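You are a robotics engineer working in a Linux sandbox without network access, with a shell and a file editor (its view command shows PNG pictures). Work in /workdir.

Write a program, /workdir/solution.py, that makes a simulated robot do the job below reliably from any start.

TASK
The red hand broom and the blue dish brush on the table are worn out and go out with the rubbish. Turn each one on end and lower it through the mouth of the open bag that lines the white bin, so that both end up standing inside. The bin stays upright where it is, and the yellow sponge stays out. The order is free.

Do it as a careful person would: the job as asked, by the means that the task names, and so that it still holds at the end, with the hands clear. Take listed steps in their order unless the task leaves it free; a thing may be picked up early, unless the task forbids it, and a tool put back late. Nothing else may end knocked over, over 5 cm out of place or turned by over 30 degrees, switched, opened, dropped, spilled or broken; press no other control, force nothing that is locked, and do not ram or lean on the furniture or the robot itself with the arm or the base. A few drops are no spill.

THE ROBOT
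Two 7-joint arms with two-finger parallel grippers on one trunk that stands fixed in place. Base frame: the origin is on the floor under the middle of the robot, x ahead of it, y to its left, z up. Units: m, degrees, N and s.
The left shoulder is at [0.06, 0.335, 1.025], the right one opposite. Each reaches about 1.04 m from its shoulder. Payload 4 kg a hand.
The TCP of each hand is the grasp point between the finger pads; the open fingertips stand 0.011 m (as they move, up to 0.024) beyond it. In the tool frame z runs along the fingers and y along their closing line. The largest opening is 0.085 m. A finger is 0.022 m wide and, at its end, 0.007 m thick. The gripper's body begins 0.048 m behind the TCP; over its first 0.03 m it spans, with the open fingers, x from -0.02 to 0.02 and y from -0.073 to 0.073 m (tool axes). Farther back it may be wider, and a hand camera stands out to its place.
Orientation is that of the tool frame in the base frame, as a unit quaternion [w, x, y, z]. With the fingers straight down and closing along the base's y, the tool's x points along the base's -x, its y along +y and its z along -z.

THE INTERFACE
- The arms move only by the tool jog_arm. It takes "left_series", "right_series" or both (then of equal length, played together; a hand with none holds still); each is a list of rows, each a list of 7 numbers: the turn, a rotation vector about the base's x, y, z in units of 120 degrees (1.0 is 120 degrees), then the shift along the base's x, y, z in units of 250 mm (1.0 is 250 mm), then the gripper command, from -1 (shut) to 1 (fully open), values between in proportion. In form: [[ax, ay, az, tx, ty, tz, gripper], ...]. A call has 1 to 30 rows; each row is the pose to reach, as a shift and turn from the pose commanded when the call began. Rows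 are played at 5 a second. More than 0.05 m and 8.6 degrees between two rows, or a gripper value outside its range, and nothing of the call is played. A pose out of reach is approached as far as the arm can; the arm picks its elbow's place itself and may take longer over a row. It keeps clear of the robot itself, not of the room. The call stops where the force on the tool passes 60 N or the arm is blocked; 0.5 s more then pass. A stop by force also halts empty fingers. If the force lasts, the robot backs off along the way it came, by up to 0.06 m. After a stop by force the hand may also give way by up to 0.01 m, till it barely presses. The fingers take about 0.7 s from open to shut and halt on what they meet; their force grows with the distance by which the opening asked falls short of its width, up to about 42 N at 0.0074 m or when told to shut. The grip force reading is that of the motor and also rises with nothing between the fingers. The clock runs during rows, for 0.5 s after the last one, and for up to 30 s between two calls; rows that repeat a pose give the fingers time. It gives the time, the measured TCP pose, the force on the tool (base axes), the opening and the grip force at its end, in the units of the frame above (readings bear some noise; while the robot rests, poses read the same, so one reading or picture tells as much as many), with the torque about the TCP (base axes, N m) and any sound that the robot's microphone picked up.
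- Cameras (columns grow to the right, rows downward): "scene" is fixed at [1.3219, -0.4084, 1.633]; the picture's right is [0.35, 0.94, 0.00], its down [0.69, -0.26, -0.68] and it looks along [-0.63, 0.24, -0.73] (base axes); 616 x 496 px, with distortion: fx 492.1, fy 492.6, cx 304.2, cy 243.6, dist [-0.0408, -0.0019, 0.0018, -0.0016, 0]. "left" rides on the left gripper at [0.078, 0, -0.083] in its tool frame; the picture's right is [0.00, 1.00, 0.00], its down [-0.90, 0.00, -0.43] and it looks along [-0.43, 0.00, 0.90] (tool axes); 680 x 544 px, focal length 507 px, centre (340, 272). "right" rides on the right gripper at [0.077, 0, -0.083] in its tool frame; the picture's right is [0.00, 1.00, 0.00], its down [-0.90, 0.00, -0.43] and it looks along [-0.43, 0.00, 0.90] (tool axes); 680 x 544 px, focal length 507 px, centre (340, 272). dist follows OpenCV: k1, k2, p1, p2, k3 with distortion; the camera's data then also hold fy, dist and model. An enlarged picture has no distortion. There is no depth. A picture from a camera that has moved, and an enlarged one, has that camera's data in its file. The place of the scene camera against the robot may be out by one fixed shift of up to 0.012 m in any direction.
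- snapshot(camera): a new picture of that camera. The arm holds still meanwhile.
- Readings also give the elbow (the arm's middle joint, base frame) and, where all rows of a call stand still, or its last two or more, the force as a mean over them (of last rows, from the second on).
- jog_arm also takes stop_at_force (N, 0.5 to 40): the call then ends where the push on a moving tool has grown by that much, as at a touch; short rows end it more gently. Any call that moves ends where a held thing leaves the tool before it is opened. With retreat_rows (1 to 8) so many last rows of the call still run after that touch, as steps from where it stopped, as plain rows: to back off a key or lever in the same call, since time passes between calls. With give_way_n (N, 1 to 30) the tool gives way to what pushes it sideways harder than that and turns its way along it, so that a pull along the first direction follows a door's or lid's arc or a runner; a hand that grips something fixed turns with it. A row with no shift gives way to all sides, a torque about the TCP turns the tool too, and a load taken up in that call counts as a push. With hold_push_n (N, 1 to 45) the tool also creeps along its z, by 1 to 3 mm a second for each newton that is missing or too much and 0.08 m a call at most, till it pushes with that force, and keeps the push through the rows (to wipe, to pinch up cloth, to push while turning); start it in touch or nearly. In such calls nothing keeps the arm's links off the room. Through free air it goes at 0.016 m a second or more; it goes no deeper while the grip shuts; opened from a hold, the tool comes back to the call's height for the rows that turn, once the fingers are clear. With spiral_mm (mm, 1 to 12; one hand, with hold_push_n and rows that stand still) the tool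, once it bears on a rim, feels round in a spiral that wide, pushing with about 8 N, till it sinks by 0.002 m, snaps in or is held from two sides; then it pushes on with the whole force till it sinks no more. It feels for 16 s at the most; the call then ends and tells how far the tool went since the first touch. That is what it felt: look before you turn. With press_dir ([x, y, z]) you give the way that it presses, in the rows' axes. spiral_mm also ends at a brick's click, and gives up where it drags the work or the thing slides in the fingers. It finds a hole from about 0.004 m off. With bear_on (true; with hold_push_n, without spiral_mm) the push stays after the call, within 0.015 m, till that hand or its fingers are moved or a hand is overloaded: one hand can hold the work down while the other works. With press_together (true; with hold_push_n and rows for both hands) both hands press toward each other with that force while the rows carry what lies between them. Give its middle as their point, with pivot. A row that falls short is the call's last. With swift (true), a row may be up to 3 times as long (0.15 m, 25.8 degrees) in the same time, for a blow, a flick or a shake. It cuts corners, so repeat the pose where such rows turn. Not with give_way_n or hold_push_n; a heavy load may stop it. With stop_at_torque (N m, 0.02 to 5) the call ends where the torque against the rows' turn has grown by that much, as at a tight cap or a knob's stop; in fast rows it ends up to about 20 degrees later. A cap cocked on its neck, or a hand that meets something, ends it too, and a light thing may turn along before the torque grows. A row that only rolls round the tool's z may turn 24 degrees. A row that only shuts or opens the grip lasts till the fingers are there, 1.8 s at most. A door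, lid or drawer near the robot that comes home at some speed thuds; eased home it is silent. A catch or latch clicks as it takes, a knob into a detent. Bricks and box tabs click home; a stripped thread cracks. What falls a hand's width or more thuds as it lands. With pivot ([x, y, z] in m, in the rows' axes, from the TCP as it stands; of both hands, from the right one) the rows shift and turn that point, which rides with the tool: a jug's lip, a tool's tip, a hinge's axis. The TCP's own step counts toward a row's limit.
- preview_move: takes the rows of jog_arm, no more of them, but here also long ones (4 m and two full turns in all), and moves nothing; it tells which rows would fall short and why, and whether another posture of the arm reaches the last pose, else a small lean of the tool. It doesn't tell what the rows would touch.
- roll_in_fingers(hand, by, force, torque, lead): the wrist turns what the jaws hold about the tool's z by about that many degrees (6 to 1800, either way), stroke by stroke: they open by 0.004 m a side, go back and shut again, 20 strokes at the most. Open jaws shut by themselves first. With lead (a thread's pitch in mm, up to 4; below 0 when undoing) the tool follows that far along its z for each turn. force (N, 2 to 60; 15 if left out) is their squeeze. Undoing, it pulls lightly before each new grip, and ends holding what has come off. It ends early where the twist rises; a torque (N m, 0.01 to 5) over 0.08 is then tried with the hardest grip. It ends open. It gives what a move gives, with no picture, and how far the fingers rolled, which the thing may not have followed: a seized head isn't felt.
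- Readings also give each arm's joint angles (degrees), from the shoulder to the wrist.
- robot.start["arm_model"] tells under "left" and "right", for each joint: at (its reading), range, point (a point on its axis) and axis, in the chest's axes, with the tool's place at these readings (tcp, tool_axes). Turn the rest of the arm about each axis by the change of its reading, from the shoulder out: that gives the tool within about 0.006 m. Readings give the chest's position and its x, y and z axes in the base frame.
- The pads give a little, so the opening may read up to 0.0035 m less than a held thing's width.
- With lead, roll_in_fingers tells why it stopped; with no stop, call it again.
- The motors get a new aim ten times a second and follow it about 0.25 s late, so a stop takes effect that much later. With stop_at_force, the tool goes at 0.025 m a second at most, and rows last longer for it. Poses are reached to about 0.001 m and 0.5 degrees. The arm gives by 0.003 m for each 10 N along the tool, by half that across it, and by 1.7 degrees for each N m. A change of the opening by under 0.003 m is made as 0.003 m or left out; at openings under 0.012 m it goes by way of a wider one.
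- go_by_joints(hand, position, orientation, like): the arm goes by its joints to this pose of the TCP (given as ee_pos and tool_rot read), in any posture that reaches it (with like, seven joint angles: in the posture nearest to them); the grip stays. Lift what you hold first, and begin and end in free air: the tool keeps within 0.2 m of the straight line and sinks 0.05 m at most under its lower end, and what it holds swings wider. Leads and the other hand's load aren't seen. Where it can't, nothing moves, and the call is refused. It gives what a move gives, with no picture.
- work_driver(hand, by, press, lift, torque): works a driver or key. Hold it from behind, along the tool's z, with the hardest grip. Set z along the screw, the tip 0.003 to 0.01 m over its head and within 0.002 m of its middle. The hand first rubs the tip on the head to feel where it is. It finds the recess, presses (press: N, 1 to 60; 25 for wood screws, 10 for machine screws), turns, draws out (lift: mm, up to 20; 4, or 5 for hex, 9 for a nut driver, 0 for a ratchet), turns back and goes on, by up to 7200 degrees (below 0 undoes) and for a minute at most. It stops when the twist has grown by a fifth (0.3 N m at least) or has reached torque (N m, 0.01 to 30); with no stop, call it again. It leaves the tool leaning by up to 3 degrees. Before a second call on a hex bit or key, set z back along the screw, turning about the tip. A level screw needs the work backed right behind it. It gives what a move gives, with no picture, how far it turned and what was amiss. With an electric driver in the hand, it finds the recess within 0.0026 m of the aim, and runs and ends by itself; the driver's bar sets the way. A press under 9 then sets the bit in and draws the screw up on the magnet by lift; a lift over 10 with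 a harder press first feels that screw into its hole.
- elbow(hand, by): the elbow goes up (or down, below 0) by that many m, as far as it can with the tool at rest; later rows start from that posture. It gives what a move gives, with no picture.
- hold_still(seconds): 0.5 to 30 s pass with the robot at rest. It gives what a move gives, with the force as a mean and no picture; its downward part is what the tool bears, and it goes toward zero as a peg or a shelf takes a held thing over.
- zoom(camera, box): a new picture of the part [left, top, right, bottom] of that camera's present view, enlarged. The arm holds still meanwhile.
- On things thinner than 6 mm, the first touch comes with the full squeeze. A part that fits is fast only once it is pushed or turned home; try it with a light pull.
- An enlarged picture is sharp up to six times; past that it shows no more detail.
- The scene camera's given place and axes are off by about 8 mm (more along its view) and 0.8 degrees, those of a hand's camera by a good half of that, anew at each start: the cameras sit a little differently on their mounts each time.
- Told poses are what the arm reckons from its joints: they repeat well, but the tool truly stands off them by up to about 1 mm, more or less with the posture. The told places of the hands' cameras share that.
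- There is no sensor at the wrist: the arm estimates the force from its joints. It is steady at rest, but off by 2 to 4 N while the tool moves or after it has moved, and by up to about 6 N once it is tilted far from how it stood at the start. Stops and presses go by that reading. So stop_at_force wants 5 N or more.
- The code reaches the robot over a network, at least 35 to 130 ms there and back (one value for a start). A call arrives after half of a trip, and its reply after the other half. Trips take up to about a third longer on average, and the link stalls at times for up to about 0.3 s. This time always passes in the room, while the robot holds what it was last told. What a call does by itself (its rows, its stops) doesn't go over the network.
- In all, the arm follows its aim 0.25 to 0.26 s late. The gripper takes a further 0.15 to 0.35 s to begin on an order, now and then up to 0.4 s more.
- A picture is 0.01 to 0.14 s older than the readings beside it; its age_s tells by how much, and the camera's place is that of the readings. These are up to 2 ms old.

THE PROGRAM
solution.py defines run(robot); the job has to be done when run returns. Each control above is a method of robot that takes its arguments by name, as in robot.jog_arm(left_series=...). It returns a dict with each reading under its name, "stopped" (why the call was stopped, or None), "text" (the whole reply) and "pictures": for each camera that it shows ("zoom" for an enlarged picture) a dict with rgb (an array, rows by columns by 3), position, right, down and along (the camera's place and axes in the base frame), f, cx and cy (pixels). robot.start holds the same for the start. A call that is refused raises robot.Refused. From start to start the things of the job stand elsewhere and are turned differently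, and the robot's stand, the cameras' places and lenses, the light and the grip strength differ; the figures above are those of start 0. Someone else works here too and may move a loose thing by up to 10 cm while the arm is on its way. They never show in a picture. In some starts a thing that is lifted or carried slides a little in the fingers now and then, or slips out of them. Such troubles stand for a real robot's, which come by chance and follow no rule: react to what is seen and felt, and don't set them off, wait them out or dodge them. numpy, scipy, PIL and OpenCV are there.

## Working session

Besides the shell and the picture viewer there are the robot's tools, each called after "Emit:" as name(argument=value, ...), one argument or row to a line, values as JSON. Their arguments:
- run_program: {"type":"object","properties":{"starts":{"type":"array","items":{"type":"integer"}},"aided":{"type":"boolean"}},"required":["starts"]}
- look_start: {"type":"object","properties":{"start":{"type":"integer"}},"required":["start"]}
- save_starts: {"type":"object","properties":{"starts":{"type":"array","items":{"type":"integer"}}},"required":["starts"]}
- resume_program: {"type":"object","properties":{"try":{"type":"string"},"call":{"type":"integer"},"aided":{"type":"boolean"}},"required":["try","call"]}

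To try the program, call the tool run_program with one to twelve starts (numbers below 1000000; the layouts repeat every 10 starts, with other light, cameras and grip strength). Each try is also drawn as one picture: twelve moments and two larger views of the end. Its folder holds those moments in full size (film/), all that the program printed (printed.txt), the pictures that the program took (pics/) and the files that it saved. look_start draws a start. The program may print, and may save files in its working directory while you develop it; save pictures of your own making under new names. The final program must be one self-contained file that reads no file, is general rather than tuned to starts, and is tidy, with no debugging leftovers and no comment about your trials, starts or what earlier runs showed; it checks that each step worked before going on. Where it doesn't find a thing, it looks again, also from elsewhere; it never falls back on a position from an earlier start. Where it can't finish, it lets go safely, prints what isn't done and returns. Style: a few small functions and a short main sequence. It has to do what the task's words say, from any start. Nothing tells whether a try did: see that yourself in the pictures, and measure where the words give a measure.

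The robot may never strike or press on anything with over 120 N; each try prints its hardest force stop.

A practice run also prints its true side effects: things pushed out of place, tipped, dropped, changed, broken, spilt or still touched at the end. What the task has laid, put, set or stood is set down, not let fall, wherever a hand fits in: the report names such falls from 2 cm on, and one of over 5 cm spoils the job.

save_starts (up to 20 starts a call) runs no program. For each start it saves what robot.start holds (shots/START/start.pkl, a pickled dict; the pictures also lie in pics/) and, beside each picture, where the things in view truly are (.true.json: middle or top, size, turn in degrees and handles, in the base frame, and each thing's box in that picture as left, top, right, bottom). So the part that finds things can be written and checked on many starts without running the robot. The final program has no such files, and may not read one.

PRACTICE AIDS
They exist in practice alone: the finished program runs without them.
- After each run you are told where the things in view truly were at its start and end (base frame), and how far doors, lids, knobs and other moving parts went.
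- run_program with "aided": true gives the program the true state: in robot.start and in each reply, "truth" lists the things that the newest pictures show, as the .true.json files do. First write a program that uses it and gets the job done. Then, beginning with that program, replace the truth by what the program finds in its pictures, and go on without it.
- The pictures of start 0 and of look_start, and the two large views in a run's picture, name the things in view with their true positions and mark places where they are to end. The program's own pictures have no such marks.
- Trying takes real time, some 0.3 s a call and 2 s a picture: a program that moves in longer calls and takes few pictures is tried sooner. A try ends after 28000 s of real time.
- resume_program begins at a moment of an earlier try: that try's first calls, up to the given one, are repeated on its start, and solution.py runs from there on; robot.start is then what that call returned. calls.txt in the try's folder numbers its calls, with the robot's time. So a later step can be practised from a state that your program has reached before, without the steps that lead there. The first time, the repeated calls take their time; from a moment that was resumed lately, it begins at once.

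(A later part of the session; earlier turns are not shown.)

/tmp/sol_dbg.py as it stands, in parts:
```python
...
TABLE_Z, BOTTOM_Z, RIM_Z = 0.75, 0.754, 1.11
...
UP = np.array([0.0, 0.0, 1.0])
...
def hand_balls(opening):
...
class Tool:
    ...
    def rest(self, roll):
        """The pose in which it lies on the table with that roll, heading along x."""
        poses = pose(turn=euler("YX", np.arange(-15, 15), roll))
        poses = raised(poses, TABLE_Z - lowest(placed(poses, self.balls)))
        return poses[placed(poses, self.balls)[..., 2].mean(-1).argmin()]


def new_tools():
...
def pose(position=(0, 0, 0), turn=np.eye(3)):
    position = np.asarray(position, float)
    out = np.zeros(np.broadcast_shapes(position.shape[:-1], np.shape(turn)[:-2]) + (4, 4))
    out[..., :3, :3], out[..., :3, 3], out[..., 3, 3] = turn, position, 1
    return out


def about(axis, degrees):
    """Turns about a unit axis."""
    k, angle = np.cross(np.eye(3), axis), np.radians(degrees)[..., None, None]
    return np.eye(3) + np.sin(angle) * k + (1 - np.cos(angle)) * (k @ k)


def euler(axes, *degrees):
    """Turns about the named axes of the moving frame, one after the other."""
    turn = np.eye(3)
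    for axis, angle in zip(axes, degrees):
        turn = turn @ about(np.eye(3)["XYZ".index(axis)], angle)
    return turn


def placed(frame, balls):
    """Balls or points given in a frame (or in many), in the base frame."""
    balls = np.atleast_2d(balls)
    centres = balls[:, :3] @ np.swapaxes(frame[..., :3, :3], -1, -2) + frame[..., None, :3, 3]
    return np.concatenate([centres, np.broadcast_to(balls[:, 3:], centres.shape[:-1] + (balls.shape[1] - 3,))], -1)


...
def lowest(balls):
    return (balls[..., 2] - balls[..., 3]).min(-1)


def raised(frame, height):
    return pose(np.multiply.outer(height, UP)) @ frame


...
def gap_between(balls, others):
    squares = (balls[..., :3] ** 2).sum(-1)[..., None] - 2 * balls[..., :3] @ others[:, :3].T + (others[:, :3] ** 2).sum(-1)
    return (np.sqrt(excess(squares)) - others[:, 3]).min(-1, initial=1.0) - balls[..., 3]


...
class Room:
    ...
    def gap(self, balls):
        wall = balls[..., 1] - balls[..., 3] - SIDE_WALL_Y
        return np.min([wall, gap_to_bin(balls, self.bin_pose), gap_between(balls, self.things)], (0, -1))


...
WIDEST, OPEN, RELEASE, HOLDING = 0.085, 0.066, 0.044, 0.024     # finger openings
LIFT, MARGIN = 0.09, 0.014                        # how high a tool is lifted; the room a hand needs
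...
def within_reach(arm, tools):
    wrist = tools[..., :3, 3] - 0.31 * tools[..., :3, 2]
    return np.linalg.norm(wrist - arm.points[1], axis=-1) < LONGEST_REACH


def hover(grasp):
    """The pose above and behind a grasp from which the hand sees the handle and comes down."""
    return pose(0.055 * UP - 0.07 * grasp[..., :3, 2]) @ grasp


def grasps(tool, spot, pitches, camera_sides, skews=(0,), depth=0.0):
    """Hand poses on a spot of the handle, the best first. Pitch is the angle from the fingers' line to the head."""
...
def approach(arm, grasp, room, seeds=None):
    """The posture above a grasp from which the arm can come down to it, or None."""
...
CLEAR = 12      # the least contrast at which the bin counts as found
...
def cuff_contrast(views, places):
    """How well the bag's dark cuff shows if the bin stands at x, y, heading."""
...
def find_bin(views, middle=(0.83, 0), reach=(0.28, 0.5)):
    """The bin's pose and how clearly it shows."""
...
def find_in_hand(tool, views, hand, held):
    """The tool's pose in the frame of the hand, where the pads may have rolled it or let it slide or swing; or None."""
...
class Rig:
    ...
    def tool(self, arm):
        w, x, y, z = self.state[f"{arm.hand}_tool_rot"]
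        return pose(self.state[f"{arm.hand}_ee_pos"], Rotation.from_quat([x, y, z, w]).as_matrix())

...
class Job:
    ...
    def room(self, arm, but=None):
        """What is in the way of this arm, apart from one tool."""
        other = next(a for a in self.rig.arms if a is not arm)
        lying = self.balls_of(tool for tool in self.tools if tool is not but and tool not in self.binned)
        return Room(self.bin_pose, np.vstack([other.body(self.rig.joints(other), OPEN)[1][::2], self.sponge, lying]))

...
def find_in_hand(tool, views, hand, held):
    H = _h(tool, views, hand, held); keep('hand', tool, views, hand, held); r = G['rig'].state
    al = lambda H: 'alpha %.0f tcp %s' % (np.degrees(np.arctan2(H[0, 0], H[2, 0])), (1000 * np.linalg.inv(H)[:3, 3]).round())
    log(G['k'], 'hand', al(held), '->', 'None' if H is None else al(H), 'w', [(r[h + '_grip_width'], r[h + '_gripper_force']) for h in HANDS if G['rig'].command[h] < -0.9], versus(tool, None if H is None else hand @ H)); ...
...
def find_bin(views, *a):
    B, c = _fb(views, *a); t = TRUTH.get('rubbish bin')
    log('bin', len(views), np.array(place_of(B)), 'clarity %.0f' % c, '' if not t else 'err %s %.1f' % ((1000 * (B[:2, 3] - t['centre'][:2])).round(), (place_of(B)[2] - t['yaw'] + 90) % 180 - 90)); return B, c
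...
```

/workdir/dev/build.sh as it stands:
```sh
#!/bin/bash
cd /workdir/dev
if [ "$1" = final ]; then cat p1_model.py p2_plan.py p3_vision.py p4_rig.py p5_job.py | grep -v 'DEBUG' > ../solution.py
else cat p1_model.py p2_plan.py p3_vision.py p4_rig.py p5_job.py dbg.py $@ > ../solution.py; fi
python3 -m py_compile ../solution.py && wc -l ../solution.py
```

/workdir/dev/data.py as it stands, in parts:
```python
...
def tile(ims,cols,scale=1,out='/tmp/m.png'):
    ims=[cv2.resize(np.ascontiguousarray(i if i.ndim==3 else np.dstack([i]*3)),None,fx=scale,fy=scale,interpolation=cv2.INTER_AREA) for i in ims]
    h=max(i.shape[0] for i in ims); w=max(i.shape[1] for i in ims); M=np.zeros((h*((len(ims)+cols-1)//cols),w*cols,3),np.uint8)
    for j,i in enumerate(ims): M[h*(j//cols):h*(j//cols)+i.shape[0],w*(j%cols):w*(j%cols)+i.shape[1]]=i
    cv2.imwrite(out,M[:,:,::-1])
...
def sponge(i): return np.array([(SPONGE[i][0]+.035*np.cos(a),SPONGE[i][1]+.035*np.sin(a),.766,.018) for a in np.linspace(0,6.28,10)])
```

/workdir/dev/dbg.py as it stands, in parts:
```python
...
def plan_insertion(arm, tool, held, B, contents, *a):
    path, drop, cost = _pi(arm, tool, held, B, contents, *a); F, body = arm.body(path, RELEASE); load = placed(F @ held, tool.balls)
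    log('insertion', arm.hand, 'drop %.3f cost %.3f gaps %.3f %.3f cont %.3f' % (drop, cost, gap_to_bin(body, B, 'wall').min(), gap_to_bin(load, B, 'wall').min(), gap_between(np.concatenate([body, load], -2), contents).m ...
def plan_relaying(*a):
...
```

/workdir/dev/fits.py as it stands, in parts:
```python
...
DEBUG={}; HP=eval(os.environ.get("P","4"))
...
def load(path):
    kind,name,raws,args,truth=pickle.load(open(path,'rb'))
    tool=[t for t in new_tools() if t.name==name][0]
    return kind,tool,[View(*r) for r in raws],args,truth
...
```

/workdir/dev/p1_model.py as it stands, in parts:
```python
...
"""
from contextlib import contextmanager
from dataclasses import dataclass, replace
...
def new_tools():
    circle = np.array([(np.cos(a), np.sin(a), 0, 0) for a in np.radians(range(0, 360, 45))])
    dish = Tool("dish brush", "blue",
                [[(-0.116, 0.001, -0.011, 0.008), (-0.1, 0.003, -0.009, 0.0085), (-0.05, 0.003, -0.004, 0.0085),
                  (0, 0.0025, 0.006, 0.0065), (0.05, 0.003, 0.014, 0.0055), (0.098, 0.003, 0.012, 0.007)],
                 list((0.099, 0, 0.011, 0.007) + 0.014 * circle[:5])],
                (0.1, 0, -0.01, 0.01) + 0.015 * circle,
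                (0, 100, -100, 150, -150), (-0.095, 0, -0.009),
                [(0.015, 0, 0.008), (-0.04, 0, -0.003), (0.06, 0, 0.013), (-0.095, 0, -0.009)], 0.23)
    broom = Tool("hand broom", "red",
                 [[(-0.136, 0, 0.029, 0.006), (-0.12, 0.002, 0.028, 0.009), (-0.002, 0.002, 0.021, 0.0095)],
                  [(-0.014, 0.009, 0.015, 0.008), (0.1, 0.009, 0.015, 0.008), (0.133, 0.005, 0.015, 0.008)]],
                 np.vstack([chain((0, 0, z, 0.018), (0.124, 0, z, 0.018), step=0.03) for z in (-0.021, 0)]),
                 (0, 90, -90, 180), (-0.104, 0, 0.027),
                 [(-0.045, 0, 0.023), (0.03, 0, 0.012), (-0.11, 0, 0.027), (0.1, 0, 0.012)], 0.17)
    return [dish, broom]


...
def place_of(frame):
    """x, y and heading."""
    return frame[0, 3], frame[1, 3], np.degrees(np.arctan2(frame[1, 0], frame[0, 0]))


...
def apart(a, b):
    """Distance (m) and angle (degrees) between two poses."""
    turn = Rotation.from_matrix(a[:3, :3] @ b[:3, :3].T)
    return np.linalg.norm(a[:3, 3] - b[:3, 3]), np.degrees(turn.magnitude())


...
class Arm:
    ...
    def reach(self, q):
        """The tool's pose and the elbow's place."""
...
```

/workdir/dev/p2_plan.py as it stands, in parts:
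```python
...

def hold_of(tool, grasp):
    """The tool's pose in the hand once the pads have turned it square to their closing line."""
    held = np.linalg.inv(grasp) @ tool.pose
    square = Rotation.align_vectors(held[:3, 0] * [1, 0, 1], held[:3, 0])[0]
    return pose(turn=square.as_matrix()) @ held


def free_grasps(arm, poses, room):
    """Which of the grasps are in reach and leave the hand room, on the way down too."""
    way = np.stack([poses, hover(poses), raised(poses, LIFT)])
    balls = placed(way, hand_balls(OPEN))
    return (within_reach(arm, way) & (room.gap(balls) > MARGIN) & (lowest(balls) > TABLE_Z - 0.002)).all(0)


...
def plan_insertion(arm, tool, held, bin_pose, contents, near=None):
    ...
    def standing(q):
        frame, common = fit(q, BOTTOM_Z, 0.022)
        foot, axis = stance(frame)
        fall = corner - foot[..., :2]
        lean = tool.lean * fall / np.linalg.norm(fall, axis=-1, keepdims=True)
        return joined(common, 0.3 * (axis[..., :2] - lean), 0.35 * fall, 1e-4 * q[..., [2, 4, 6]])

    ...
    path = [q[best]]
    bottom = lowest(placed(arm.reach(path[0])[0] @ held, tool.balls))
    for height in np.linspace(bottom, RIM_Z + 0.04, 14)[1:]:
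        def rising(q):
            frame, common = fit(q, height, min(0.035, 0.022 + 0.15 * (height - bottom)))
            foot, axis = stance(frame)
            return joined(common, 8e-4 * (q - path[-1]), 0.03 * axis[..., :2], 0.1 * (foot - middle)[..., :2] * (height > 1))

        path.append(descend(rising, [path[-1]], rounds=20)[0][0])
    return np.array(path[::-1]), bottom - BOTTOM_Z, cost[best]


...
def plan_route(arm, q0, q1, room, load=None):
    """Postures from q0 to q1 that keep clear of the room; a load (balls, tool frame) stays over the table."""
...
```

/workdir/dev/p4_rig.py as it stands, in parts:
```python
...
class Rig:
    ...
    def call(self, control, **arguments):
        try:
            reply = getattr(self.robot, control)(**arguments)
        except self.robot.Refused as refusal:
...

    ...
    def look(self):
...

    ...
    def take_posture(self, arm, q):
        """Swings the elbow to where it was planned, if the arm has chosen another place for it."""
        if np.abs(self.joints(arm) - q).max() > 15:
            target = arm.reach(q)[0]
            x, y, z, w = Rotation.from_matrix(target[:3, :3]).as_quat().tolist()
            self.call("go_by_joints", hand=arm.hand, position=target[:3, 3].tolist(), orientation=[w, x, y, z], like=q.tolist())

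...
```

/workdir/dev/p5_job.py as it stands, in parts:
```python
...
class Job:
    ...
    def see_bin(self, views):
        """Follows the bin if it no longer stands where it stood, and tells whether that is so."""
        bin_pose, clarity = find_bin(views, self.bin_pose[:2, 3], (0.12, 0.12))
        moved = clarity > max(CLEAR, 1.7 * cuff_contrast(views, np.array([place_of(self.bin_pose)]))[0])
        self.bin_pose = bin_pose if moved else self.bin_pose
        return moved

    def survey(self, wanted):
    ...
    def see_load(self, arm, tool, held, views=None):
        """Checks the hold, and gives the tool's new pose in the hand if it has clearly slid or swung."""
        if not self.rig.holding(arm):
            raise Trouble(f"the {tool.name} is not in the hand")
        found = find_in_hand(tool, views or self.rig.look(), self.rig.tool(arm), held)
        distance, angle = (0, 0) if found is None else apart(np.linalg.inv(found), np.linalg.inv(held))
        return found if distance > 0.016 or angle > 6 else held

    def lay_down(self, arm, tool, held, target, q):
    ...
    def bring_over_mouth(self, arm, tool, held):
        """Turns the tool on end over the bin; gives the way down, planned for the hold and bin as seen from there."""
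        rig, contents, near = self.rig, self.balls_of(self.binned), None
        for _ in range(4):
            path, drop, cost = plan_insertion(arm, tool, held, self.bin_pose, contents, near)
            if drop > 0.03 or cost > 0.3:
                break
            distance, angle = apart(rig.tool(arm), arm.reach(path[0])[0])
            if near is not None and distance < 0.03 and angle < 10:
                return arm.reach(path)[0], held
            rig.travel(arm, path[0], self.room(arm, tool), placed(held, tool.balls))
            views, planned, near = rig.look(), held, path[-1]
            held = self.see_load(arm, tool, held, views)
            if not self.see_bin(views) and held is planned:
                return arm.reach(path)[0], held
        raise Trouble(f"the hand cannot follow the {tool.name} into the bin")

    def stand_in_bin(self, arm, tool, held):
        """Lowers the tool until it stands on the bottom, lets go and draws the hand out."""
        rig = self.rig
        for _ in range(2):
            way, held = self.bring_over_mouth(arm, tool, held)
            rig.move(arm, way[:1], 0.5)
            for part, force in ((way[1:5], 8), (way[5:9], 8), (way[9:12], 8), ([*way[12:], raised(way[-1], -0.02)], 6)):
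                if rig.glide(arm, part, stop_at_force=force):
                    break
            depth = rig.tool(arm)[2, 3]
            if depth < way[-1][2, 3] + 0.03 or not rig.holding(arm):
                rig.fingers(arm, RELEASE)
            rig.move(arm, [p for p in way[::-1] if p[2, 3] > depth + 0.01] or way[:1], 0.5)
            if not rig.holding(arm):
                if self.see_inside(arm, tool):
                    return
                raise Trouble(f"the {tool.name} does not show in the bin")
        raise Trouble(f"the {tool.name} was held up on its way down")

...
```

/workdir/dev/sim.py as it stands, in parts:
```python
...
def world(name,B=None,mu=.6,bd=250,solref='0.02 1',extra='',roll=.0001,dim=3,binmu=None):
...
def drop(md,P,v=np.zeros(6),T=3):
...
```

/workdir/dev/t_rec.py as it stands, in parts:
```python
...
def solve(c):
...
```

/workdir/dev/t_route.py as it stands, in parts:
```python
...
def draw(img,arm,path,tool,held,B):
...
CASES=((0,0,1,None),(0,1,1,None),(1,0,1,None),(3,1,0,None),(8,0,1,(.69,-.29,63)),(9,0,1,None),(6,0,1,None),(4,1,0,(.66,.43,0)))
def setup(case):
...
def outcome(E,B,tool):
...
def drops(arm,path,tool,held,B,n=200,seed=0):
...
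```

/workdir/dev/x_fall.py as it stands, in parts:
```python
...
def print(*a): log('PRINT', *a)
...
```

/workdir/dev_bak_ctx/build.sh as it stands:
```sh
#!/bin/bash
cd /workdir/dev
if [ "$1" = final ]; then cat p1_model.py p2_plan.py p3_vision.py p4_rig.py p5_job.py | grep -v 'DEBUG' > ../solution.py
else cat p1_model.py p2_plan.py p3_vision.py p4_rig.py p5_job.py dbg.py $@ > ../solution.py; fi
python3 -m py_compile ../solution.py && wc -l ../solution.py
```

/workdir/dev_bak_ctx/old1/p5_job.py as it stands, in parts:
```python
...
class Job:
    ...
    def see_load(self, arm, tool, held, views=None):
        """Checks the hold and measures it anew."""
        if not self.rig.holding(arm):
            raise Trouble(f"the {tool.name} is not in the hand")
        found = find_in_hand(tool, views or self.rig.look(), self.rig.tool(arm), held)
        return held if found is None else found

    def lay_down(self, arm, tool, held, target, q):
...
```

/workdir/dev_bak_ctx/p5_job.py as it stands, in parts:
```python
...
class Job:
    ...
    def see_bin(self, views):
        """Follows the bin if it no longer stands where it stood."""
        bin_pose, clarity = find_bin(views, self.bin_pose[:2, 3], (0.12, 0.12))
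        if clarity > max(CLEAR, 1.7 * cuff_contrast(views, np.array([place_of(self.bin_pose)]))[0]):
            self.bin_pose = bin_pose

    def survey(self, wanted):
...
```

View /tmp/m.png

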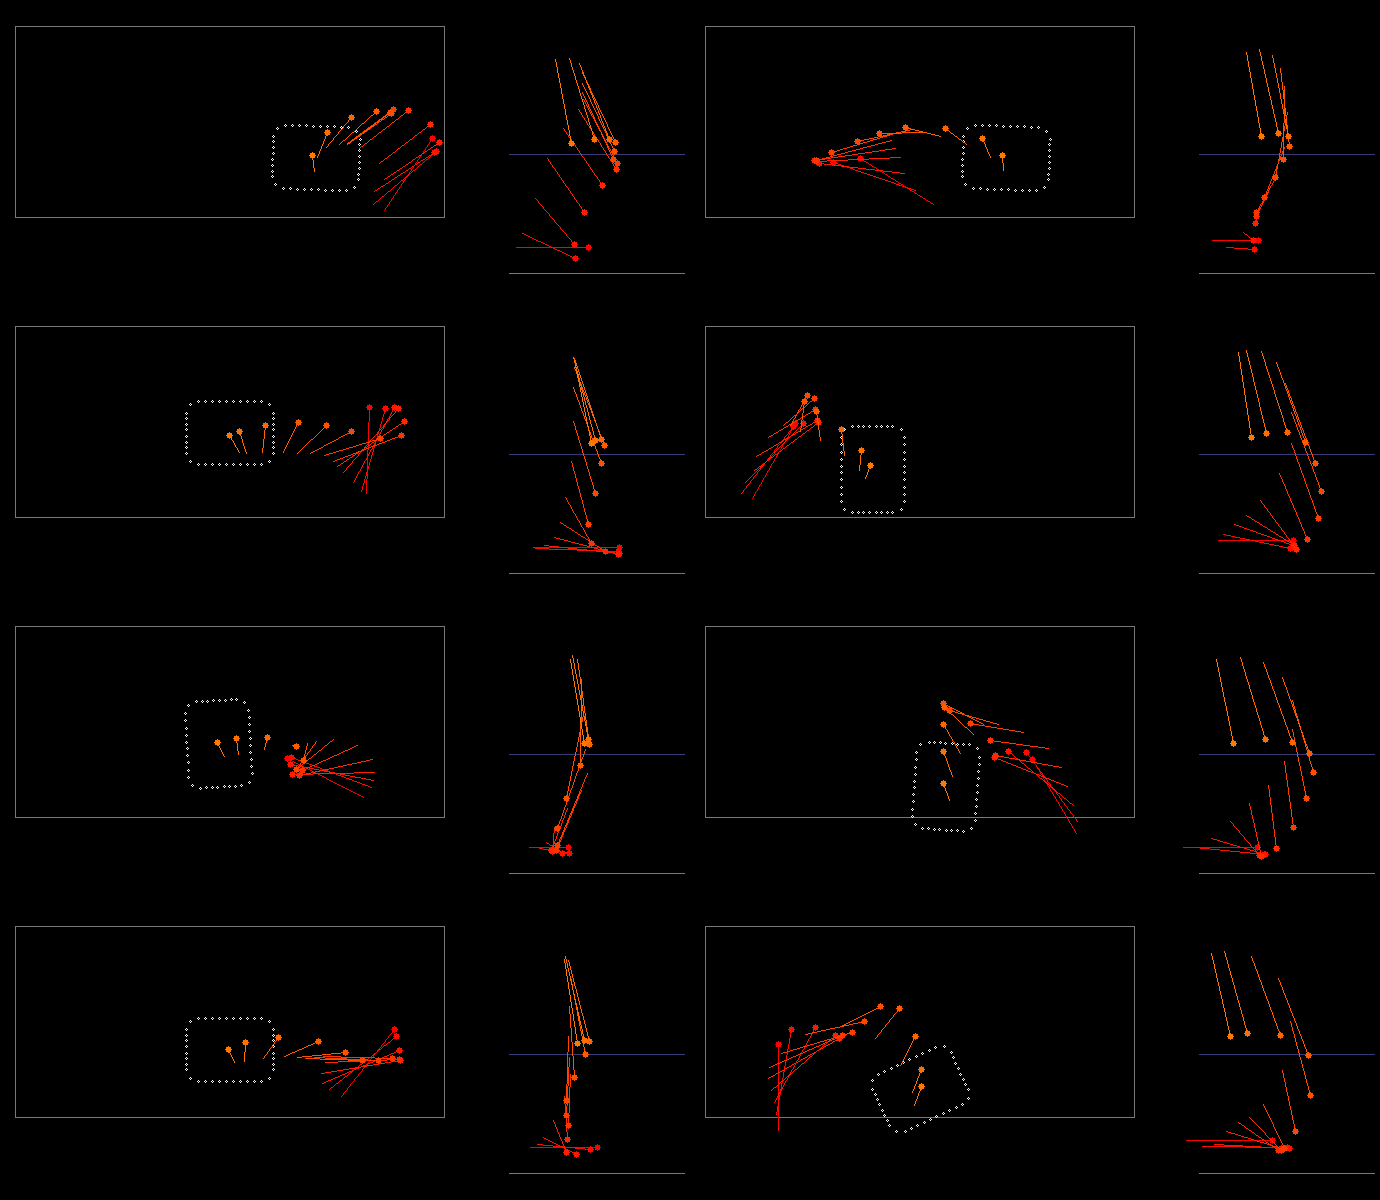

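```bash
cd /workdir/dev; cat t_rec.py; export OMP_NUM_THREADS=1 OPENBLAS_NUM_THREADS=1; export P='RW=100;NR=20'; time python3 t_rec.py 5 2>&1 | tail -30 | cut -c1-220
```

```text
from t_route import *
import types
exec(open('p4_rig.py').read()); exec(open('p5_job.py').read())
st=look(3)[0]; job=Job(types.SimpleNamespace(start=st))
for a in job.rig.arms: job.rig.state[a.hand+'_joint angles']=lookout(a)
job.takers=lambda tool:[a for a in sorted(job.rig.arms,key=lambda a:a.side*(job.bin_pose[1,3]-tool.pose[1,3])) if not(job.i==0 and a.side>0)]
def solve(c):
    i,k,P=c; x,y,yaw=LAY[i][0]; job.i=i; job.bin_pose=B=pose([x,y,0],euler('Z',yaw)); job.sponge=sponge(i); job.tools=new_tools(); tool=job.tools[k]; o=outcome(P,B,tool)
    if o not in('ok','lean','far'): return
    tool.pose=P; t=time.time(); near=(beyond_lining(placed(P,tool.balls),B)).min()
    for n in range(4):
        try: plan=job.next_step(tool)
        except DeadEnd: n=-1-n; break
        if len(plan)==3: break
        tool.pose=plan[3]@hold_of(tool,plan[1])
    return o,n,time.time()-t,'L%d %s %s %s yaw %.0f tilt %.0f slope %.0f near %.3f'%(i,tool.name[:4],o,P[:3,3],place_of(P)[2],np.degrees(np.arccos(P[2,2])),np.degrees(np.arcsin(P[2,0])),near)
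if __name__=='__main__':
    L=pickle.load(open('/tmp/landings.pkl','rb')); L=[c for j,c in enumerate(L) if j%int(sys.argv[1])==0]
    R=[r for r in Pool(2).map(solve,L,4) if r]
    for o in('ok','lean','far'): print(o,dict(zip(*map(list,np.unique([r[1] for r in R if r[0]==o],return_counts=True)))),'t max %.0f'%max([r[2] for r in R if r[0]==o]+[0]))
    print('\n'.join([r[3]+' %d t%.0f'%r[1:3] for r in R if r[1]<0 or r[1]>2][:25]))
ok {np.int64(-1): np.int64(19), np.int64(0): np.int64(151), np.int64(1): np.int64(135), np.int64(2): np.int64(8)} t max 2
lean {np.int64(-1): np.int64(3), np.int64(1): np.int64(3)} t max 45
far {np.int64(-1): np.int64(9), np.int64(1): np.int64(3), np.int64(2): np.int64(4)} t max 2
L0 dish far [ 1.186 -0.311  0.765] yaw 146 tilt 160 slope 6 near 0.268 -1 t1
L0 dish lean [ 0.766 -0.47   0.835] yaw -125 tilt 145 slope -35 near 0.023 -1 t18
L0 dish far [ 1.3   -0.033  0.77 ] yaw -41 tilt 0 slope -0 near 0.451 -1 t1
L0 dish ok [ 0.775 -0.486  0.765] yaw -46 tilt 160 slope 6 near 0.044 -1 t2
L0 dish far [ 1.018 -0.072  0.765] yaw -63 tilt 160 slope 6 near 0.225 -1 t1
L0 dish lean [ 0.725 -0.47   0.85 ] yaw -92 tilt 102 slope -48 near 0.017 -1 t17
L0 hand far [1.016 0.156 0.768] yaw -154 tilt 90 slope 0 near 0.268 -1 t1
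L0 hand ok [0.9   0.    0.768] yaw 65 tilt 90 slope 0 near 0.065 -1 t1
L0 hand ok [ 0.8   -0.116  0.781] yaw 175 tilt 177 slope -3 near 0.034 -1 t1
L1 dish ok [ 0.898 -0.281  0.765] yaw 116 tilt 162 slope 6 near 0.071 -1 t1
L1 dish ok [ 0.778 -0.169  0.765] yaw -36 tilt 160 slope 6 near 0.050 -1 t2
L3 hand ok [0.75  0.264 0.768] yaw 17 tilt 93 slope 0 near 0.032 -1 t1
L3 hand ok [0.797 0.28  0.781] yaw 2 tilt 177 slope -3 near 0.059 -1 t1
L3 hand ok [0.873 0.446 0.768] yaw -104 tilt 90 slope 0 near 0.114 -1 t2
L8 dish lean [ 0.731 -0.147  0.838] yaw -63 tilt 144 slope -36 near 0.023 -1 t45
L8 dish ok [ 0.92  -0.197  0.765] yaw 153 tilt 160 slope 6 near 0.101 -1 t1
L9 dish ok [ 0.863 -0.039  0.765] yaw -100 tilt 160 slope 6 near 0.066 -1 t1
L9 dish far [ 1.201 -0.169  0.765] yaw -179 tilt 160 slope 6 near 0.327 -1 t2
L9 dish ok [ 0.842 -0.345  0.765] yaw 135 tilt 160 slope 6 near 0.111 -1 t2
L9 dish ok [ 0.815 -0.101  0.765] yaw 77 tilt 160 slope 6 near 0.042 -1 t2
L9 dish far [ 0.989 -0.211  0.765] yaw 141 tilt 160 slope 6 near 0.135 -1 t2
L9 dish ok [ 0.873 -0.265  0.765] yaw 114 tilt 160 slope 6 near 0.065 -1 t2
L9 dish ok [ 0.842 -0.254  0.765] yaw 93 tilt 160 slope 6 near 0.060 -1 t2
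L9 dish ok [ 0.916 -0.31   0.765] yaw 111 tilt 160 slope 6 near 0.129 -1 t1
L9 dish ok [ 0.854 -0.29   0.765] yaw 113 tilt 160 slope 6 near 0.069 -1 t1
real	1m44.828s
user	3m9.975s
sys	0m14.197s
```

```bash
cd /workdir/dev; cat > t_dead.py <<'E'
from t_rec import *
for i,k,(x,y),yaw,roll in((3,1,(.873,.446),-104,90),(9,0,(.842,-.345),135,150),(9,0,(.854,-.29),113,150),(1,0,(.778,-.169),-36,150),(0,0,(.775,-.486),-46,150),(0,1,(.9,0),65,90),(3,1,(.797,.28),2,180)):
    bx,by,byaw=LAY[i][0]; job.i=i; job.bin_pose=pose([bx,by,0],euler('Z',byaw)); job.sponge=sponge(i); job.tools=new_tools(); tool=job.tools[k]; tool.pose=pose([x,y,0],euler('Z',yaw))@tool.rest(roll)
    arm=job.rig.arms[int(y<0)]; room=job.room(arm,tool); print('L',i,tool.name,LAY[i][0],'sponge',job.sponge.mean(0)[:2],'shoulder',arm.points[1])
    for hold in tool.holds:
        G=grasps(tool,hold,(90,75,105,60,120,45,135,32,148),(0,180),(0,22,-22,42,-42)); way=np.stack([G,hover(G),raised(G,LIFT)]); b=placed(way,hand_balls(OPEN))
        r=within_reach(arm,way).all(0); g=(room.gap(b)>MARGIN).all(0); t=(lowest(b)>TABLE_Z-.002).all(0); ok=r&g&t
        print('  ',hold,len(G),'reach',r.sum(),'gap',g.sum(),'both',ok.sum(),'ik',sum(approach(arm,x,room) is not None for x in G[ok][:10]))
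E
export OMP_NUM_THREADS=1 OPENBLAS_NUM_THREADS=1; python3 t_dead.py
```

```text
L 3 hand broom (0.715, 0.143, 180) sponge [ 0.983 -0.338] shoulder [0.056 0.334 1.025]
   (-0.045, 0, 0.023) 110 reach 3 gap 105 both 0 ik 0
   (0.03, 0, 0.012) 0 reach 0 gap 0 both 0 ik 0
   (-0.11, 0, 0.027) 184 reach 16 gap 176 both 14 ik 10
   (0.1, 0, 0.012) 0 reach 0 gap 0 both 0 ik 0
L 9 dish brush (0.663, -0.079, 176) sponge [ 0.886 -0.351] shoulder [ 0.06  -0.335  1.025]
   (0.015, 0, 0.008) 69 reach 9 gap 0 both 0 ik 0
   (-0.04, 0, -0.003) 70 reach 7 gap 0 both 0 ik 0
   (0.06, 0, 0.013) 28 reach 10 gap 13 both 2 ik 2
   (-0.095, 0, -0.009) 79 reach 11 gap 0 both 0 ik 0
L 9 dish brush (0.663, -0.079, 176) sponge [ 0.886 -0.351] shoulder [ 0.06  -0.335  1.025]
   (0.015, 0, 0.008) 69 reach 2 gap 7 both 0 ik 0
   (-0.04, 0, -0.003) 70 reach 4 gap 0 both 0 ik 0
   (0.06, 0, 0.013) 28 reach 2 gap 9 both 0 ik 0
   (-0.095, 0, -0.009) 79 reach 8 gap 0 both 0 ik 0
L 1 dish brush (0.825, 0, 90) sponge [ 0.986 -0.295] shoulder [ 0.06  -0.335  1.025]
   (0.015, 0, 0.008) 69 reach 23 gap 7 both 0 ik 0
   (-0.04, 0, -0.003) 70 reach 29 gap 0 both 0 ik 0
   (0.06, 0, 0.013) 28 reach 12 gap 7 both 0 ik 0
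   (-0.095, 0, -0.009) 79 reach 41 gap 0 both 0 ik 0
L 0 dish brush (0.75, -0.261, 88) sponge [ 0.94 -0.35] shoulder [ 0.06  -0.335  1.025]
   (0.015, 0, 0.008) 69 reach 25 gap 27 both 6 ik 6
   (-0.04, 0, -0.003) 70 reach 37 gap 12 both 0 ik 0
   (0.06, 0, 0.013) 28 reach 12 gap 15 both 5 ik 5
   (-0.095, 0, -0.009) 79 reach 46 gap 0 both 0 ik 0
L 0 hand broom (0.75, -0.261, 88) sponge [ 0.94 -0.35] shoulder [0.056 0.334 1.025]
   (-0.045, 0, 0.023) 110 reach 0 gap 66 both 0 ik 0
   (0.03, 0, 0.012) 0 reach 0 gap 0 both 0 ik 0
   (-0.11, 0, 0.027) 184 reach 0 gap 53 both 0 ik 0
   (0.1, 0, 0.012) 0 reach 0 gap 0 both 0 ik 0
L 3 hand broom (0.715, 0.143, 180) sponge [ 0.983 -0.338] shoulder [0.056 0.334 1.025]
   (-0.045, 0, 0.023) 33 reach 21 gap 0 both 0 ik 0
   (0.03, 0, 0.012) 33 reach 2 gap 1 both 0 ik 0
   (-0.11, 0, 0.027) 72 reach 45 gap 0 both 0 ik 0
   (0.1, 0, 0.012) 32 reach 1 gap 22 both 0 ik 0
```

```bash
cd /workdir/dev; python3 - <<'E'
s=open('p2_plan.py').read()
a=s.index('def hold_of('); b=s.index('def free_grasps(')
s=s[:a]+'''def hold_of(tool, grasp):
    """The tool's pose in the hand once the pads have turned it square to their closing line."""
    along, across = grasp[:3, 1] @ tool.pose[:3, 0], grasp[:3, 1] @ np.cross(UP, tool.pose[:3, 0])
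    skew = np.degrees(np.arctan2(along * np.sign(across), abs(across) + 1e-6))
    return np.linalg.inv(pose(grasp[:3, 3], about(UP, skew) @ grasp[:3, :3])) @ tool.pose


'''+s[b:]
s=s.replace("margins = np.array([landing - FALL_AREA[0], FALL_AREA[1] - landing])","margins = np.array([landing - FALL_AREA[0], FALL_AREA[1] - [FAR, 0] - landing])").replace("astray + 0.15 *","astray + BW *")
open('p2_plan.py','w').write(s)
E
cat > t_eval.py <<'E'
from t_rec import *
def whole(case):
    arm,tool,held,B,room,q0,q1=setup(case); path=plan_route(arm,q0,q1,room,placed(held,tool.balls)); E,T,ss=drops(arm,path,tool,held,B,n=int(sys.argv[1])); out=[]
    img=np.zeros((300,690,3),np.uint8); draw(img,arm,path,tool,held,B)
    for e,s in zip(E,ss):
        o=outcome(e,B,tool); txt=''
        if o in('ok','far'):
            if gap_between(placed(e,tool.balls),sponge(case[0])).min()<0: o='sponge'
            else:
                r=solve((case[0],case[1],e)); o='ok' if r[1]>=0 else 'dead-bin' if float(r[3].split()[-1])<.07 else 'dead-far'; txt=r[3]
        out.append((o,T/len(E),s,txt))
    return img,out
if __name__=='__main__':
    R=Pool(2).map(whole,CASES,1); O=sum([r[1] for r in R],[]); tile([r[0] for r in R],2); bad=lambda o:o[0] not in('ok','in')
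    print({k:round(sum(o[1] for o in O if o[0]==k),2) for k in sorted({o[0] for o in O})},'bad %.2f'%sum(o[1] for o in O if bad(o)),[round(sum(o[1] for o in r[1] if bad(o)),1) for r in R],'by path',[round(100*np.mean([bad(o) for o in O if a<=o[2]<a+.15]+[0])) for a in np.arange(0,1.05,.15)])
    if 'v' in sys.argv: print('\n'.join([o[3] for o in O if o[0][:4]=='dead'][::2][:20]))
E
export OMP_NUM_THREADS=1 OPENBLAS_NUM_THREADS=1; for p in 'FAR=0;BW=.15' 'FAR=.08;BW=.15' 'FAR=.08;BW=.4'; do P="RW=100;NR=20;$p" python3 t_eval.py 100; done
```

```text
{'dead-bin': np.float64(1.13), 'dead-far': np.float64(1.48), 'flat': np.float64(0.58), 'floor': np.float64(0.71), 'in': np.float64(3.45), 'lean': np.float64(0.73), 'ok': np.float64(33.34), 'sponge': np.float64(1.91)} bad 6.54 [np.float64(0.9), np.float64(0.4), np.float64(0.4), np.float64(0.7), np.float64(0.8), np.float64(1.9), np.float64(0.9), np.float64(0.6)] by path [0, 1, 13, 28, 32, 20, 26, 0]
{'dead-bin': np.float64(0.96), 'dead-far': np.float64(0.85), 'flat': np.float64(0.93), 'floor': np.float64(1.11), 'in': np.float64(3.01), 'lean': np.float64(0.58), 'ok': np.float64(33.61), 'sponge': np.float64(1.01)} bad 5.42 [np.float64(0.7), np.float64(0.4), np.float64(0.4), np.float64(0.6), np.float64(0.9), np.float64(1.0), np.float64(0.9), np.float64(0.5)] by path [0, 1, 10, 14, 32, 31, 10, 0]
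{'dead-bin': np.float64(0.63), 'dead-far': np.float64(0.48), 'flat': np.float64(0.82), 'floor': np.float64(1.56), 'in': np.float64(2.14), 'lean': np.float64(0.7), 'ok': np.float64(36.47), 'rim': np.float64(0.16), 'sponge': np.float64(0.93)} bad 5.28 [np.float64(0.9), np.float64(0.4), np.float64(0.4), np.float64(0.5), np.float64(0.5), np.float64(1.3), np.float64(0.5), np.float64(0.7)] by path [0, 1, 8, 13, 28, 36, 11, 0]
```

```bash
cd /workdir/dev; python3 - <<'E'
s=open('p2_plan.py').read()
s=s.replace("FALL_AREA[1] - [FAR, 0] - landing","FALL_AREA[1] - landing").replace("astray + BW *","astray + 0.25 *").replace("np.sqrt(RW * risk)","10 * np.sqrt(risk)").replace("rounds=NR","rounds=20")
open('p2_plan.py','w').write(s)
s=open('p1_model.py').read()
s=s.replace("[1.02, 0.64]","[0.96, 0.64]")
open('p1_model.py','w').write(s)
E
export OMP_NUM_THREADS=1 OPENBLAS_NUM_THREADS=1; unset P; python3 t_hand.py; cat > t_sw.py <<'E'
from fits import *
from multiprocessing import Pool
def one(p):
    kind,tool,views,(hand,held),t=load(p)
    if not t or t['centre'][2]<1.15 or 'handles' not in t: return
    hp=(-.065,0,-.006) if tool.name[0]=='d' else (-.086,0,.024)
    H=find_in_hand(tool,views,hand,held)
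    if H is None: return p[14:-9]+' none'
    def err(H):
        P=hand@H; a=hand[:3,:3].T@(P[:3,3]-placed(P,hp)[0]); b=hand[:3,:3].T@np.subtract(t['centre'],t['handles'][0]); c=1000*(P[:3,3]-t['centre'])
        return 'sw %3.0f sd %2.0f dz %3.0f'%(np.degrees(np.arctan2(a[0],a[2])-np.arctan2(b[0],b[2])),np.degrees(np.arcsin(a[1]/np.linalg.norm(a))-np.arcsin(b[1]/np.linalg.norm(b))),c[2])
    return '%s %s prior %s | fit %s cost %.0f'%(p[14:-9].replace('start','').replace('fit_',''),tool.name[0],err(held),err(H),DEBUG['cost'][DEBUG['best']])
if __name__=='__main__': print('\n'.join(r for r in Pool(2).map(one,sorted(glob.glob('/workdir/runs/02[39]*/fit_*_hand.pkl'))) if r))
E
python3 t_sw.py
```

```text
prior [[4, 13, 20, 40], [3, 14, 32, 71]] fit [[4, 12, 18, 39], [5, 16, 27, 82]] used [[4, 13, 20, 40], [3, 14, 28, 82]] 265 ['028_start1/fit_14', '028_start1/fit_19', '028_start6/fit_38', '028_start6/fit_39', '028_start6/fit_44', '029_start7/fit_20']
023_0/06 d prior sw  -4 sd -1 dz   1 | fit sw   0 sd -0 dz   3 cost 9
023_1/06 d prior sw  30 sd -2 dz  30 | fit sw   2 sd  0 dz  17 cost 10
023_1/07 d prior sw   1 sd -0 dz  16 | fit sw   1 sd -1 dz  15 cost 18
023_1/13 h prior sw   1 sd -0 dz  -1 | fit sw  -1 sd  0 dz  -0 cost 8
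023_13/06 d prior sw  -1 sd -1 dz  10 | fit sw   0 sd -1 dz   9 cost 10
023_13/70 h prior sw   5 sd  0 dz  14 | fit sw   4 sd -1 dz  11 cost 8
023_2/13 d prior sw   3 sd -0 dz   5 | fit sw   1 sd -1 dz   7 cost 15
023_2/23 h prior sw   2 sd  1 dz   2 | fit sw   1 sd  0 dz   5 cost 8
023_4/06 d prior sw   1 sd  0 dz   9 | fit sw   2 sd -1 dz   9 cost 10
023_4/16 h prior sw  -1 sd  0 dz   0 | fit sw   1 sd  0 dz   4 cost 11
023_5/14 d prior sw   3 sd -0 dz  16 | fit sw   1 sd  0 dz  13 cost 13
023_5/24 h prior sw   2 sd  2 dz   5 | fit sw   0 sd  1 dz   4 cost 9
023_start6/fit_06 none
023_6/74 h prior sw  -0 sd -0 dz  13 | fit sw   0 sd  0 dz  13 cost 5
023_7/10 d prior sw   2 sd -0 dz  12 | fit sw   2 sd -1 dz  11 cost 15
023_7/21 h prior sw   4 sd  1 dz  10 | fit sw   4 sd  2 dz   8 cost 7
023_8/18 d prior sw  -2 sd  1 dz  20 | fit sw   3 sd  0 dz  21 cost 24
023_8/29 h prior sw  -1 sd -0 dz   9 | fit sw  -0 sd  0 dz   8 cost 5
023_9/19 d prior sw   5 sd -0 dz  28 | fit sw   4 sd -1 dz  26 cost 10
029_0/06 d prior sw  -6 sd -0 dz   4 | fit sw  -1 sd  1 dz   7 cost 10
029_1/06 d prior sw  -0 sd -0 dz   7 | fit sw   2 sd -0 dz   7 cost 17
029_1/18 h prior sw  -1 sd -1 dz  -0 | fit sw  -1 sd -0 dz   1 cost 7
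029_13/100 d prior sw   2 sd -2 dz  12 | fit sw   2 sd -2 dz  14 cost 9
029_13/101 d prior sw   2 sd -1 dz  14 | fit sw   2 sd -2 dz  14 cost 9
029_13/88 h prior sw  -5 sd  1 dz  -0 | fit sw  -0 sd -0 dz   2 cost 6
029_13/99 d prior sw  -8 sd -3 dz  -3 | fit sw   1 sd -3 dz  11 cost 12
029_7/14 d prior sw  -0 sd -0 dz   5 | fit sw   2 sd -1 dz   6 cost 16
029_7/37 h prior sw  -1 sd  0 dz   2 | fit sw   1 sd -0 dz   3 cost 8
029_8/24 d prior sw  -2 sd  0 dz  11 | fit sw   2 sd -1 dz  11 cost 40
029_9/33 h prior sw   4 sd  0 dz  18 | fit sw   1 sd  1 dz  12 cost 6
```

```bash
cd /workdir/dev; cat > s_cal.py <<'E'
from sim import *
D=[((61,-26),(72,-37),81,24),((37,-25),(50,-35),81,30),((-51,-9),(-60,-20),84,67),((59,-20),(75,-33),78,27),((-63,-17),(-77,-30),80,26),((19,-33),(32,-41),82,29),((60,-24),(71,-34),83,64),((20,-28),(35,-37),80,31),((-17,-37),(-1,-46),80,42),((57,17),(68,28),82,17)]
dish=new_tools()[0]; B=pose([0,0,0]); R=np.random.default_rng(0)
def start(c,top,tilt,n=0):
    d=np.subtract(top,c); hd=np.degrees(np.arctan2(d[1],d[0]))
    P=pose([c[0]/1000,c[1]/1000,0],euler('ZYX',hd+180+3*n*R.normal(),tilt+n*R.normal(),0)); P=P@pose(turn=euler('X',180))  if False else P
    return raised(P,.754+.0005-lowest(placed(P,dish.balls))-.002)
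def lean(E):
    a=placed(E,(-.065,0,-.006))[0]-E[:3,3]; return np.degrees(np.arccos(a[2]/np.linalg.norm(a)))
if __name__=='__main__':
  print('real      ',[d[3] for d in D])
  for mu in(.15,.2,.25,.3,.4,.6):
    for bd in(150,400):
        W=world('dish',B,bd=bd,binmu=mu); L=np.array([[lean(drop(W,start(*d[:3],1),T=2.5)) for d in D] for _ in range(8)]); print(mu,bd,np.median(L,0).round().astype(int).tolist(),(L>48).sum(0).tolist())
E
export OMP_NUM_THREADS=1 OPENBLAS_NUM_THREADS=1; python3 s_cal.py
```

```text
real       [24, 30, 67, 27, 26, 29, 64, 31, 42, 17]
0.15 150 [65, 65, 58, 65, 65, 65, 65, 65, 34, 65] [8, 8, 8, 6, 7, 8, 8, 8, 2, 8]
0.15 400 [65, 65, 59, 34, 65, 65, 65, 65, 41, 65] [8, 7, 8, 3, 8, 8, 8, 8, 0, 8]
0.2 150 [65, 65, 57, 24, 58, 65, 65, 65, 26, 62] [8, 8, 8, 2, 8, 8, 8, 8, 0, 8]
0.2 400 [62, 65, 56, 59, 57, 32, 63, 30, 26, 58] [8, 8, 8, 6, 8, 0, 8, 0, 0, 8]
0.25 150 [61, 49, 57, 23, 58, 32, 62, 30, 26, 59] [8, 4, 8, 3, 8, 0, 8, 0, 0, 8]
0.25 400 [60, 34, 38, 38, 58, 32, 60, 30, 25, 59] [8, 0, 1, 1, 8, 0, 8, 0, 0, 8]
0.3 150 [60, 34, 38, 21, 57, 32, 60, 30, 25, 50] [8, 0, 0, 0, 6, 0, 8, 0, 0, 4]
0.3 400 [41, 34, 38, 38, 39, 32, 41, 31, 25, 39] [0, 0, 0, 0, 0, 0, 0, 0, 0, 0]
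0.4 150 [40, 34, 37, 37, 39, 32, 40, 30, 25, 39] [0, 0, 0, 0, 0, 0, 0, 0, 0, 0]
0.4 400 [40, 34, 38, 29, 40, 32, 41, 29, 24, 39] [0, 0, 0, 0, 0, 0, 0, 0, 0, 0]
0.6 150 [38, 33, 34, 19, 36, 31, 39, 30, 23, 36] [0, 0, 0, 0, 0, 0, 0, 0, 0, 0]
0.6 400 [38, 34, 34, 36, 37, 31, 40, 29, 24, 37] [0, 0, 0, 0, 0, 0, 0, 0, 0, 0]
```

```bash
cd /workdir/dev; python3 - <<'E'
s=open('p2_plan.py').read()
s=s.replace("0.3 * (axis[..., :2] - lean)","0.6 * (axis[..., :2] - lean)")
open('p2_plan.py','w').write(s)
s=open('p1_model.py').read()
s=s.replace("(-0.095, 0, -0.009)], 0.23)","(-0.095, 0, -0.009)], 0.26)")
open('p1_model.py','w').write(s)
s=open('p5_job.py').read()
s=s.replace('''        """Checks the hold, and gives the tool's new pose in the hand if it has clearly slid or swung."""''','''        """Checks the hold, and gives the tool's pose in the hand, where it may have slid or swung."""''')
s=s.replace('''        distance, angle = (0, 0) if found is None else apart(np.linalg.inv(found), np.linalg.inv(held))
        return found if distance > 0.016 or angle > 6 else held
''','''        return held if found is None else found
''')
s=s.replace('''            views, planned, near = rig.look(), held, path[-1]
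            held = self.see_load(arm, tool, held, views)
            if not self.see_bin(views) and held is planned:
                return arm.reach(path)[0], held
''','''            views, near = rig.look(), path[-1]
            held = self.see_load(arm, tool, held, views)
            self.see_bin(views)
''')
s=s.replace('''        """Follows the bin if it no longer stands where it stood, and tells whether that is so."""
        bin_pose, clarity = find_bin(views, self.bin_pose[:2, 3], (0.12, 0.12))
        moved = clarity > max(CLEAR, 1.7 * cuff_contrast(views, np.array([place_of(self.bin_pose)]))[0])
        self.bin_pose = bin_pose if moved else self.bin_pose
        return moved
''','''        """Follows the bin if it no longer stands where it stood."""
        bin_pose, clarity = find_bin(views, self.bin_pose[:2, 3], (0.12, 0.12))
        if clarity > max(CLEAR, 1.7 * cuff_contrast(views, np.array([place_of(self.bin_pose)]))[0]):
            self.bin_pose = bin_pose
''')
s=s.replace("depth < way[-1][2, 3] + 0.03 or","depth < way[-1][2, 3] + 0.04 or")
open('p5_job.py','w').write(s)
s=open('p4_rig.py').read()
s=s.replace('''        """Swings the elbow to where it was planned, if the arm has chosen another place for it."""''','''        """Swings the elbow to where it was planned, if the arm has chosen another place for it and there is a way."""''')
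s=s.replace('''            self.call("go_by_joints", hand=arm.hand, position=target[:3, 3].tolist(), orientation=[w, x, y, z], like=q.tolist())''','''            with suppress(Trouble):
                self.call("go_by_joints", hand=arm.hand, position=target[:3, 3].tolist(), orientation=[w, x, y, z], like=q.tolist())''')
open('p4_rig.py','w').write(s)
s=open('p1_model.py').read()
s=s.replace("from contextlib import contextmanager","from contextlib import contextmanager, suppress")
open('p1_model.py','w').write(s)
E
export OMP_NUM_THREADS=1 OPENBLAS_NUM_THREADS=1; python3 t_ins.py | head -14 | cut -c1-150; grep -c go_by_joints ../runs/029*/calls.txt
```

```text
L0 dish  left  drop 55 cost 0.270 gaps  5  7 cont 945 corner [-1.  1.] foot [ 57. -34.] lean  8 side  -7 fwd   3 off  10 hand   85 final 60 step  5
L0 dish  right drop  0 cost 0.042 gaps 16 29 cont 945 corner [ 1. -1.] foot [28.  8.] lean 15 side  -0 fwd  15 off  -0 hand    2 final 30 step  3
   hand  left  drop 33 cost 0.173 gaps  8 19 cont  11 corner [ 1. -1.] foot [1. 4.] lean 10 side   8 fwd   6 off -39 hand  -95 final 30 step  6
   hand  right drop  0 cost 0.034 gaps 18 13 cont  42 corner [-1. -1.] foot [-42. -12.] lean 10 side   1 fwd  10 off  -0 hand   -7 final 20 step  3
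L1 dish  left  drop  2 cost 0.065 gaps 12 19 cont 945 corner [-1. -1.] foot [ 50. -16.] lean 13 side  -5 fwd  12 off  -1 hand   28 final 48 step  3
L1 dish  right drop  2 cost 0.065 gaps 12 19 cont 945 corner [ 1. -1.] foot [-49. -15.] lean 13 side   5 fwd  12 off   1 hand  -28 final 47 step  3
   hand  left  drop  4 cost 0.087 gaps 11 17 cont   1 corner [-1. -1.] foot [15. 27.] lean 13 side   3 fwd  12 off   8 hand  -10 final 37 step  9
   hand  right drop  1 cost 0.046 gaps 12 15 cont  21 corner [ 1. -1.] foot [44. 15.] lean  9 side  -4 fwd   8 off  -4 hand   25 final 25 step  6
L2 dish  left  drop -0 cost 0.044 gaps 16 26 cont 945 corner [ 1. -1.] foot [34. 19.] lean 14 side  -5 fwd  13 off  -1 hand   26 final 31 step  4
L2 dish  right drop -0 cost 0.063 gaps 14 30 cont 945 corner [1. 1.] foot [-39.  -4.] lean 13 side  -2 fwd  13 off  -1 hand    9 final 47 step  3
   hand  left  drop  7 cost 0.095 gaps 12  7 cont   2 corner [ 1. -1.] foot [-53. -24.] lean 13 side   6 fwd  12 off   1 hand  -30 final 39 step  9
   hand  right drop  3 cost 0.080 gaps 11  7 cont   6 corner [ 1. -1.] foot [45. 16.] lean  7 side  -5 fwd   6 off  19 hand   61 final 25 step 14
L3 dish  left  drop  0 cost 0.042 gaps 16 29 cont 945 corner [-1.  1.] foot [-28.  -8.] lean 15 side  -1 fwd  15 off   0 hand    3 final 30 step  4
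L3 dish  right drop -0 cost 0.046 gaps 21 30 cont 945 corner [-1. -1.] foot [-30.  22.] lean 14 side   4 fwd  13 off   2 hand  -23 final 33 step  4
../runs/029_start0/calls.txt:15
../runs/029_start1/calls.txt:14
../runs/029_start13/calls.txt:22
../runs/029_start7/calls.txt:11
../runs/029_start8/calls.txt:7
../runs/029_start9/calls.txt:15
```

```bash
cd /workdir/dev; sed -i 's/0.6 \* (axis\[..., :2\] - lean)/0.4 * (axis[..., :2] - lean)/' p2_plan.py; sed -i "s/'z %.3f' % F\[-1\]\[2, 3\]/'z %.3f' % F[-1][2, 3], 'tilt %.0f' % np.degrees(np.arccos((F[-1] @ held)[2, 2]))/" dbg.py; export OMP_NUM_THREADS=1 OPENBLAS_NUM_THREADS=1; python3 t_ins.py | grep -A2 'L[12] dish  left' | cut -c1-150; ./build.sh
```

```text
L1 dish  left  drop  1 cost 0.063 gaps 12 18 cont 945 corner [-1. -1.] foot [ 37. -17.] lean 12 side  -4 fwd  11 off  -2 hand   24 final 43 step  3
L1 dish  right drop  1 cost 0.063 gaps 12 18 cont 945 corner [ 1. -1.] foot [-37. -17.] lean 12 side   4 fwd  11 off   2 hand  -24 final 43 step  3
   hand  left  drop  1 cost 0.055 gaps 12 10 cont  18 corner [-1. -1.] foot [-50.  26.] lean 10 side   7 fwd   8 off  14 hand  -33 final 26 step  4
--
L2 dish  left  drop  0 cost 0.043 gaps 16 27 cont 945 corner [ 1. -1.] foot [35. 14.] lean 14 side  -4 fwd  13 off  -1 hand   22 final 30 step  4
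L2 dish  right drop -0 cost 0.060 gaps 15 30 cont 945 corner [1. 1.] foot [-24.  -2.] lean 11 side  -1 fwd  11 off  -1 hand    5 final 42 step  3
   hand  left  drop  1 cost 0.038 gaps 17  9 cont  21 corner [ 1. -1.] foot [ 47. -15.] lean  9 side  -1 fwd   9 off  -0 hand    7 final 19 step  3
1153 ../solution.py
```

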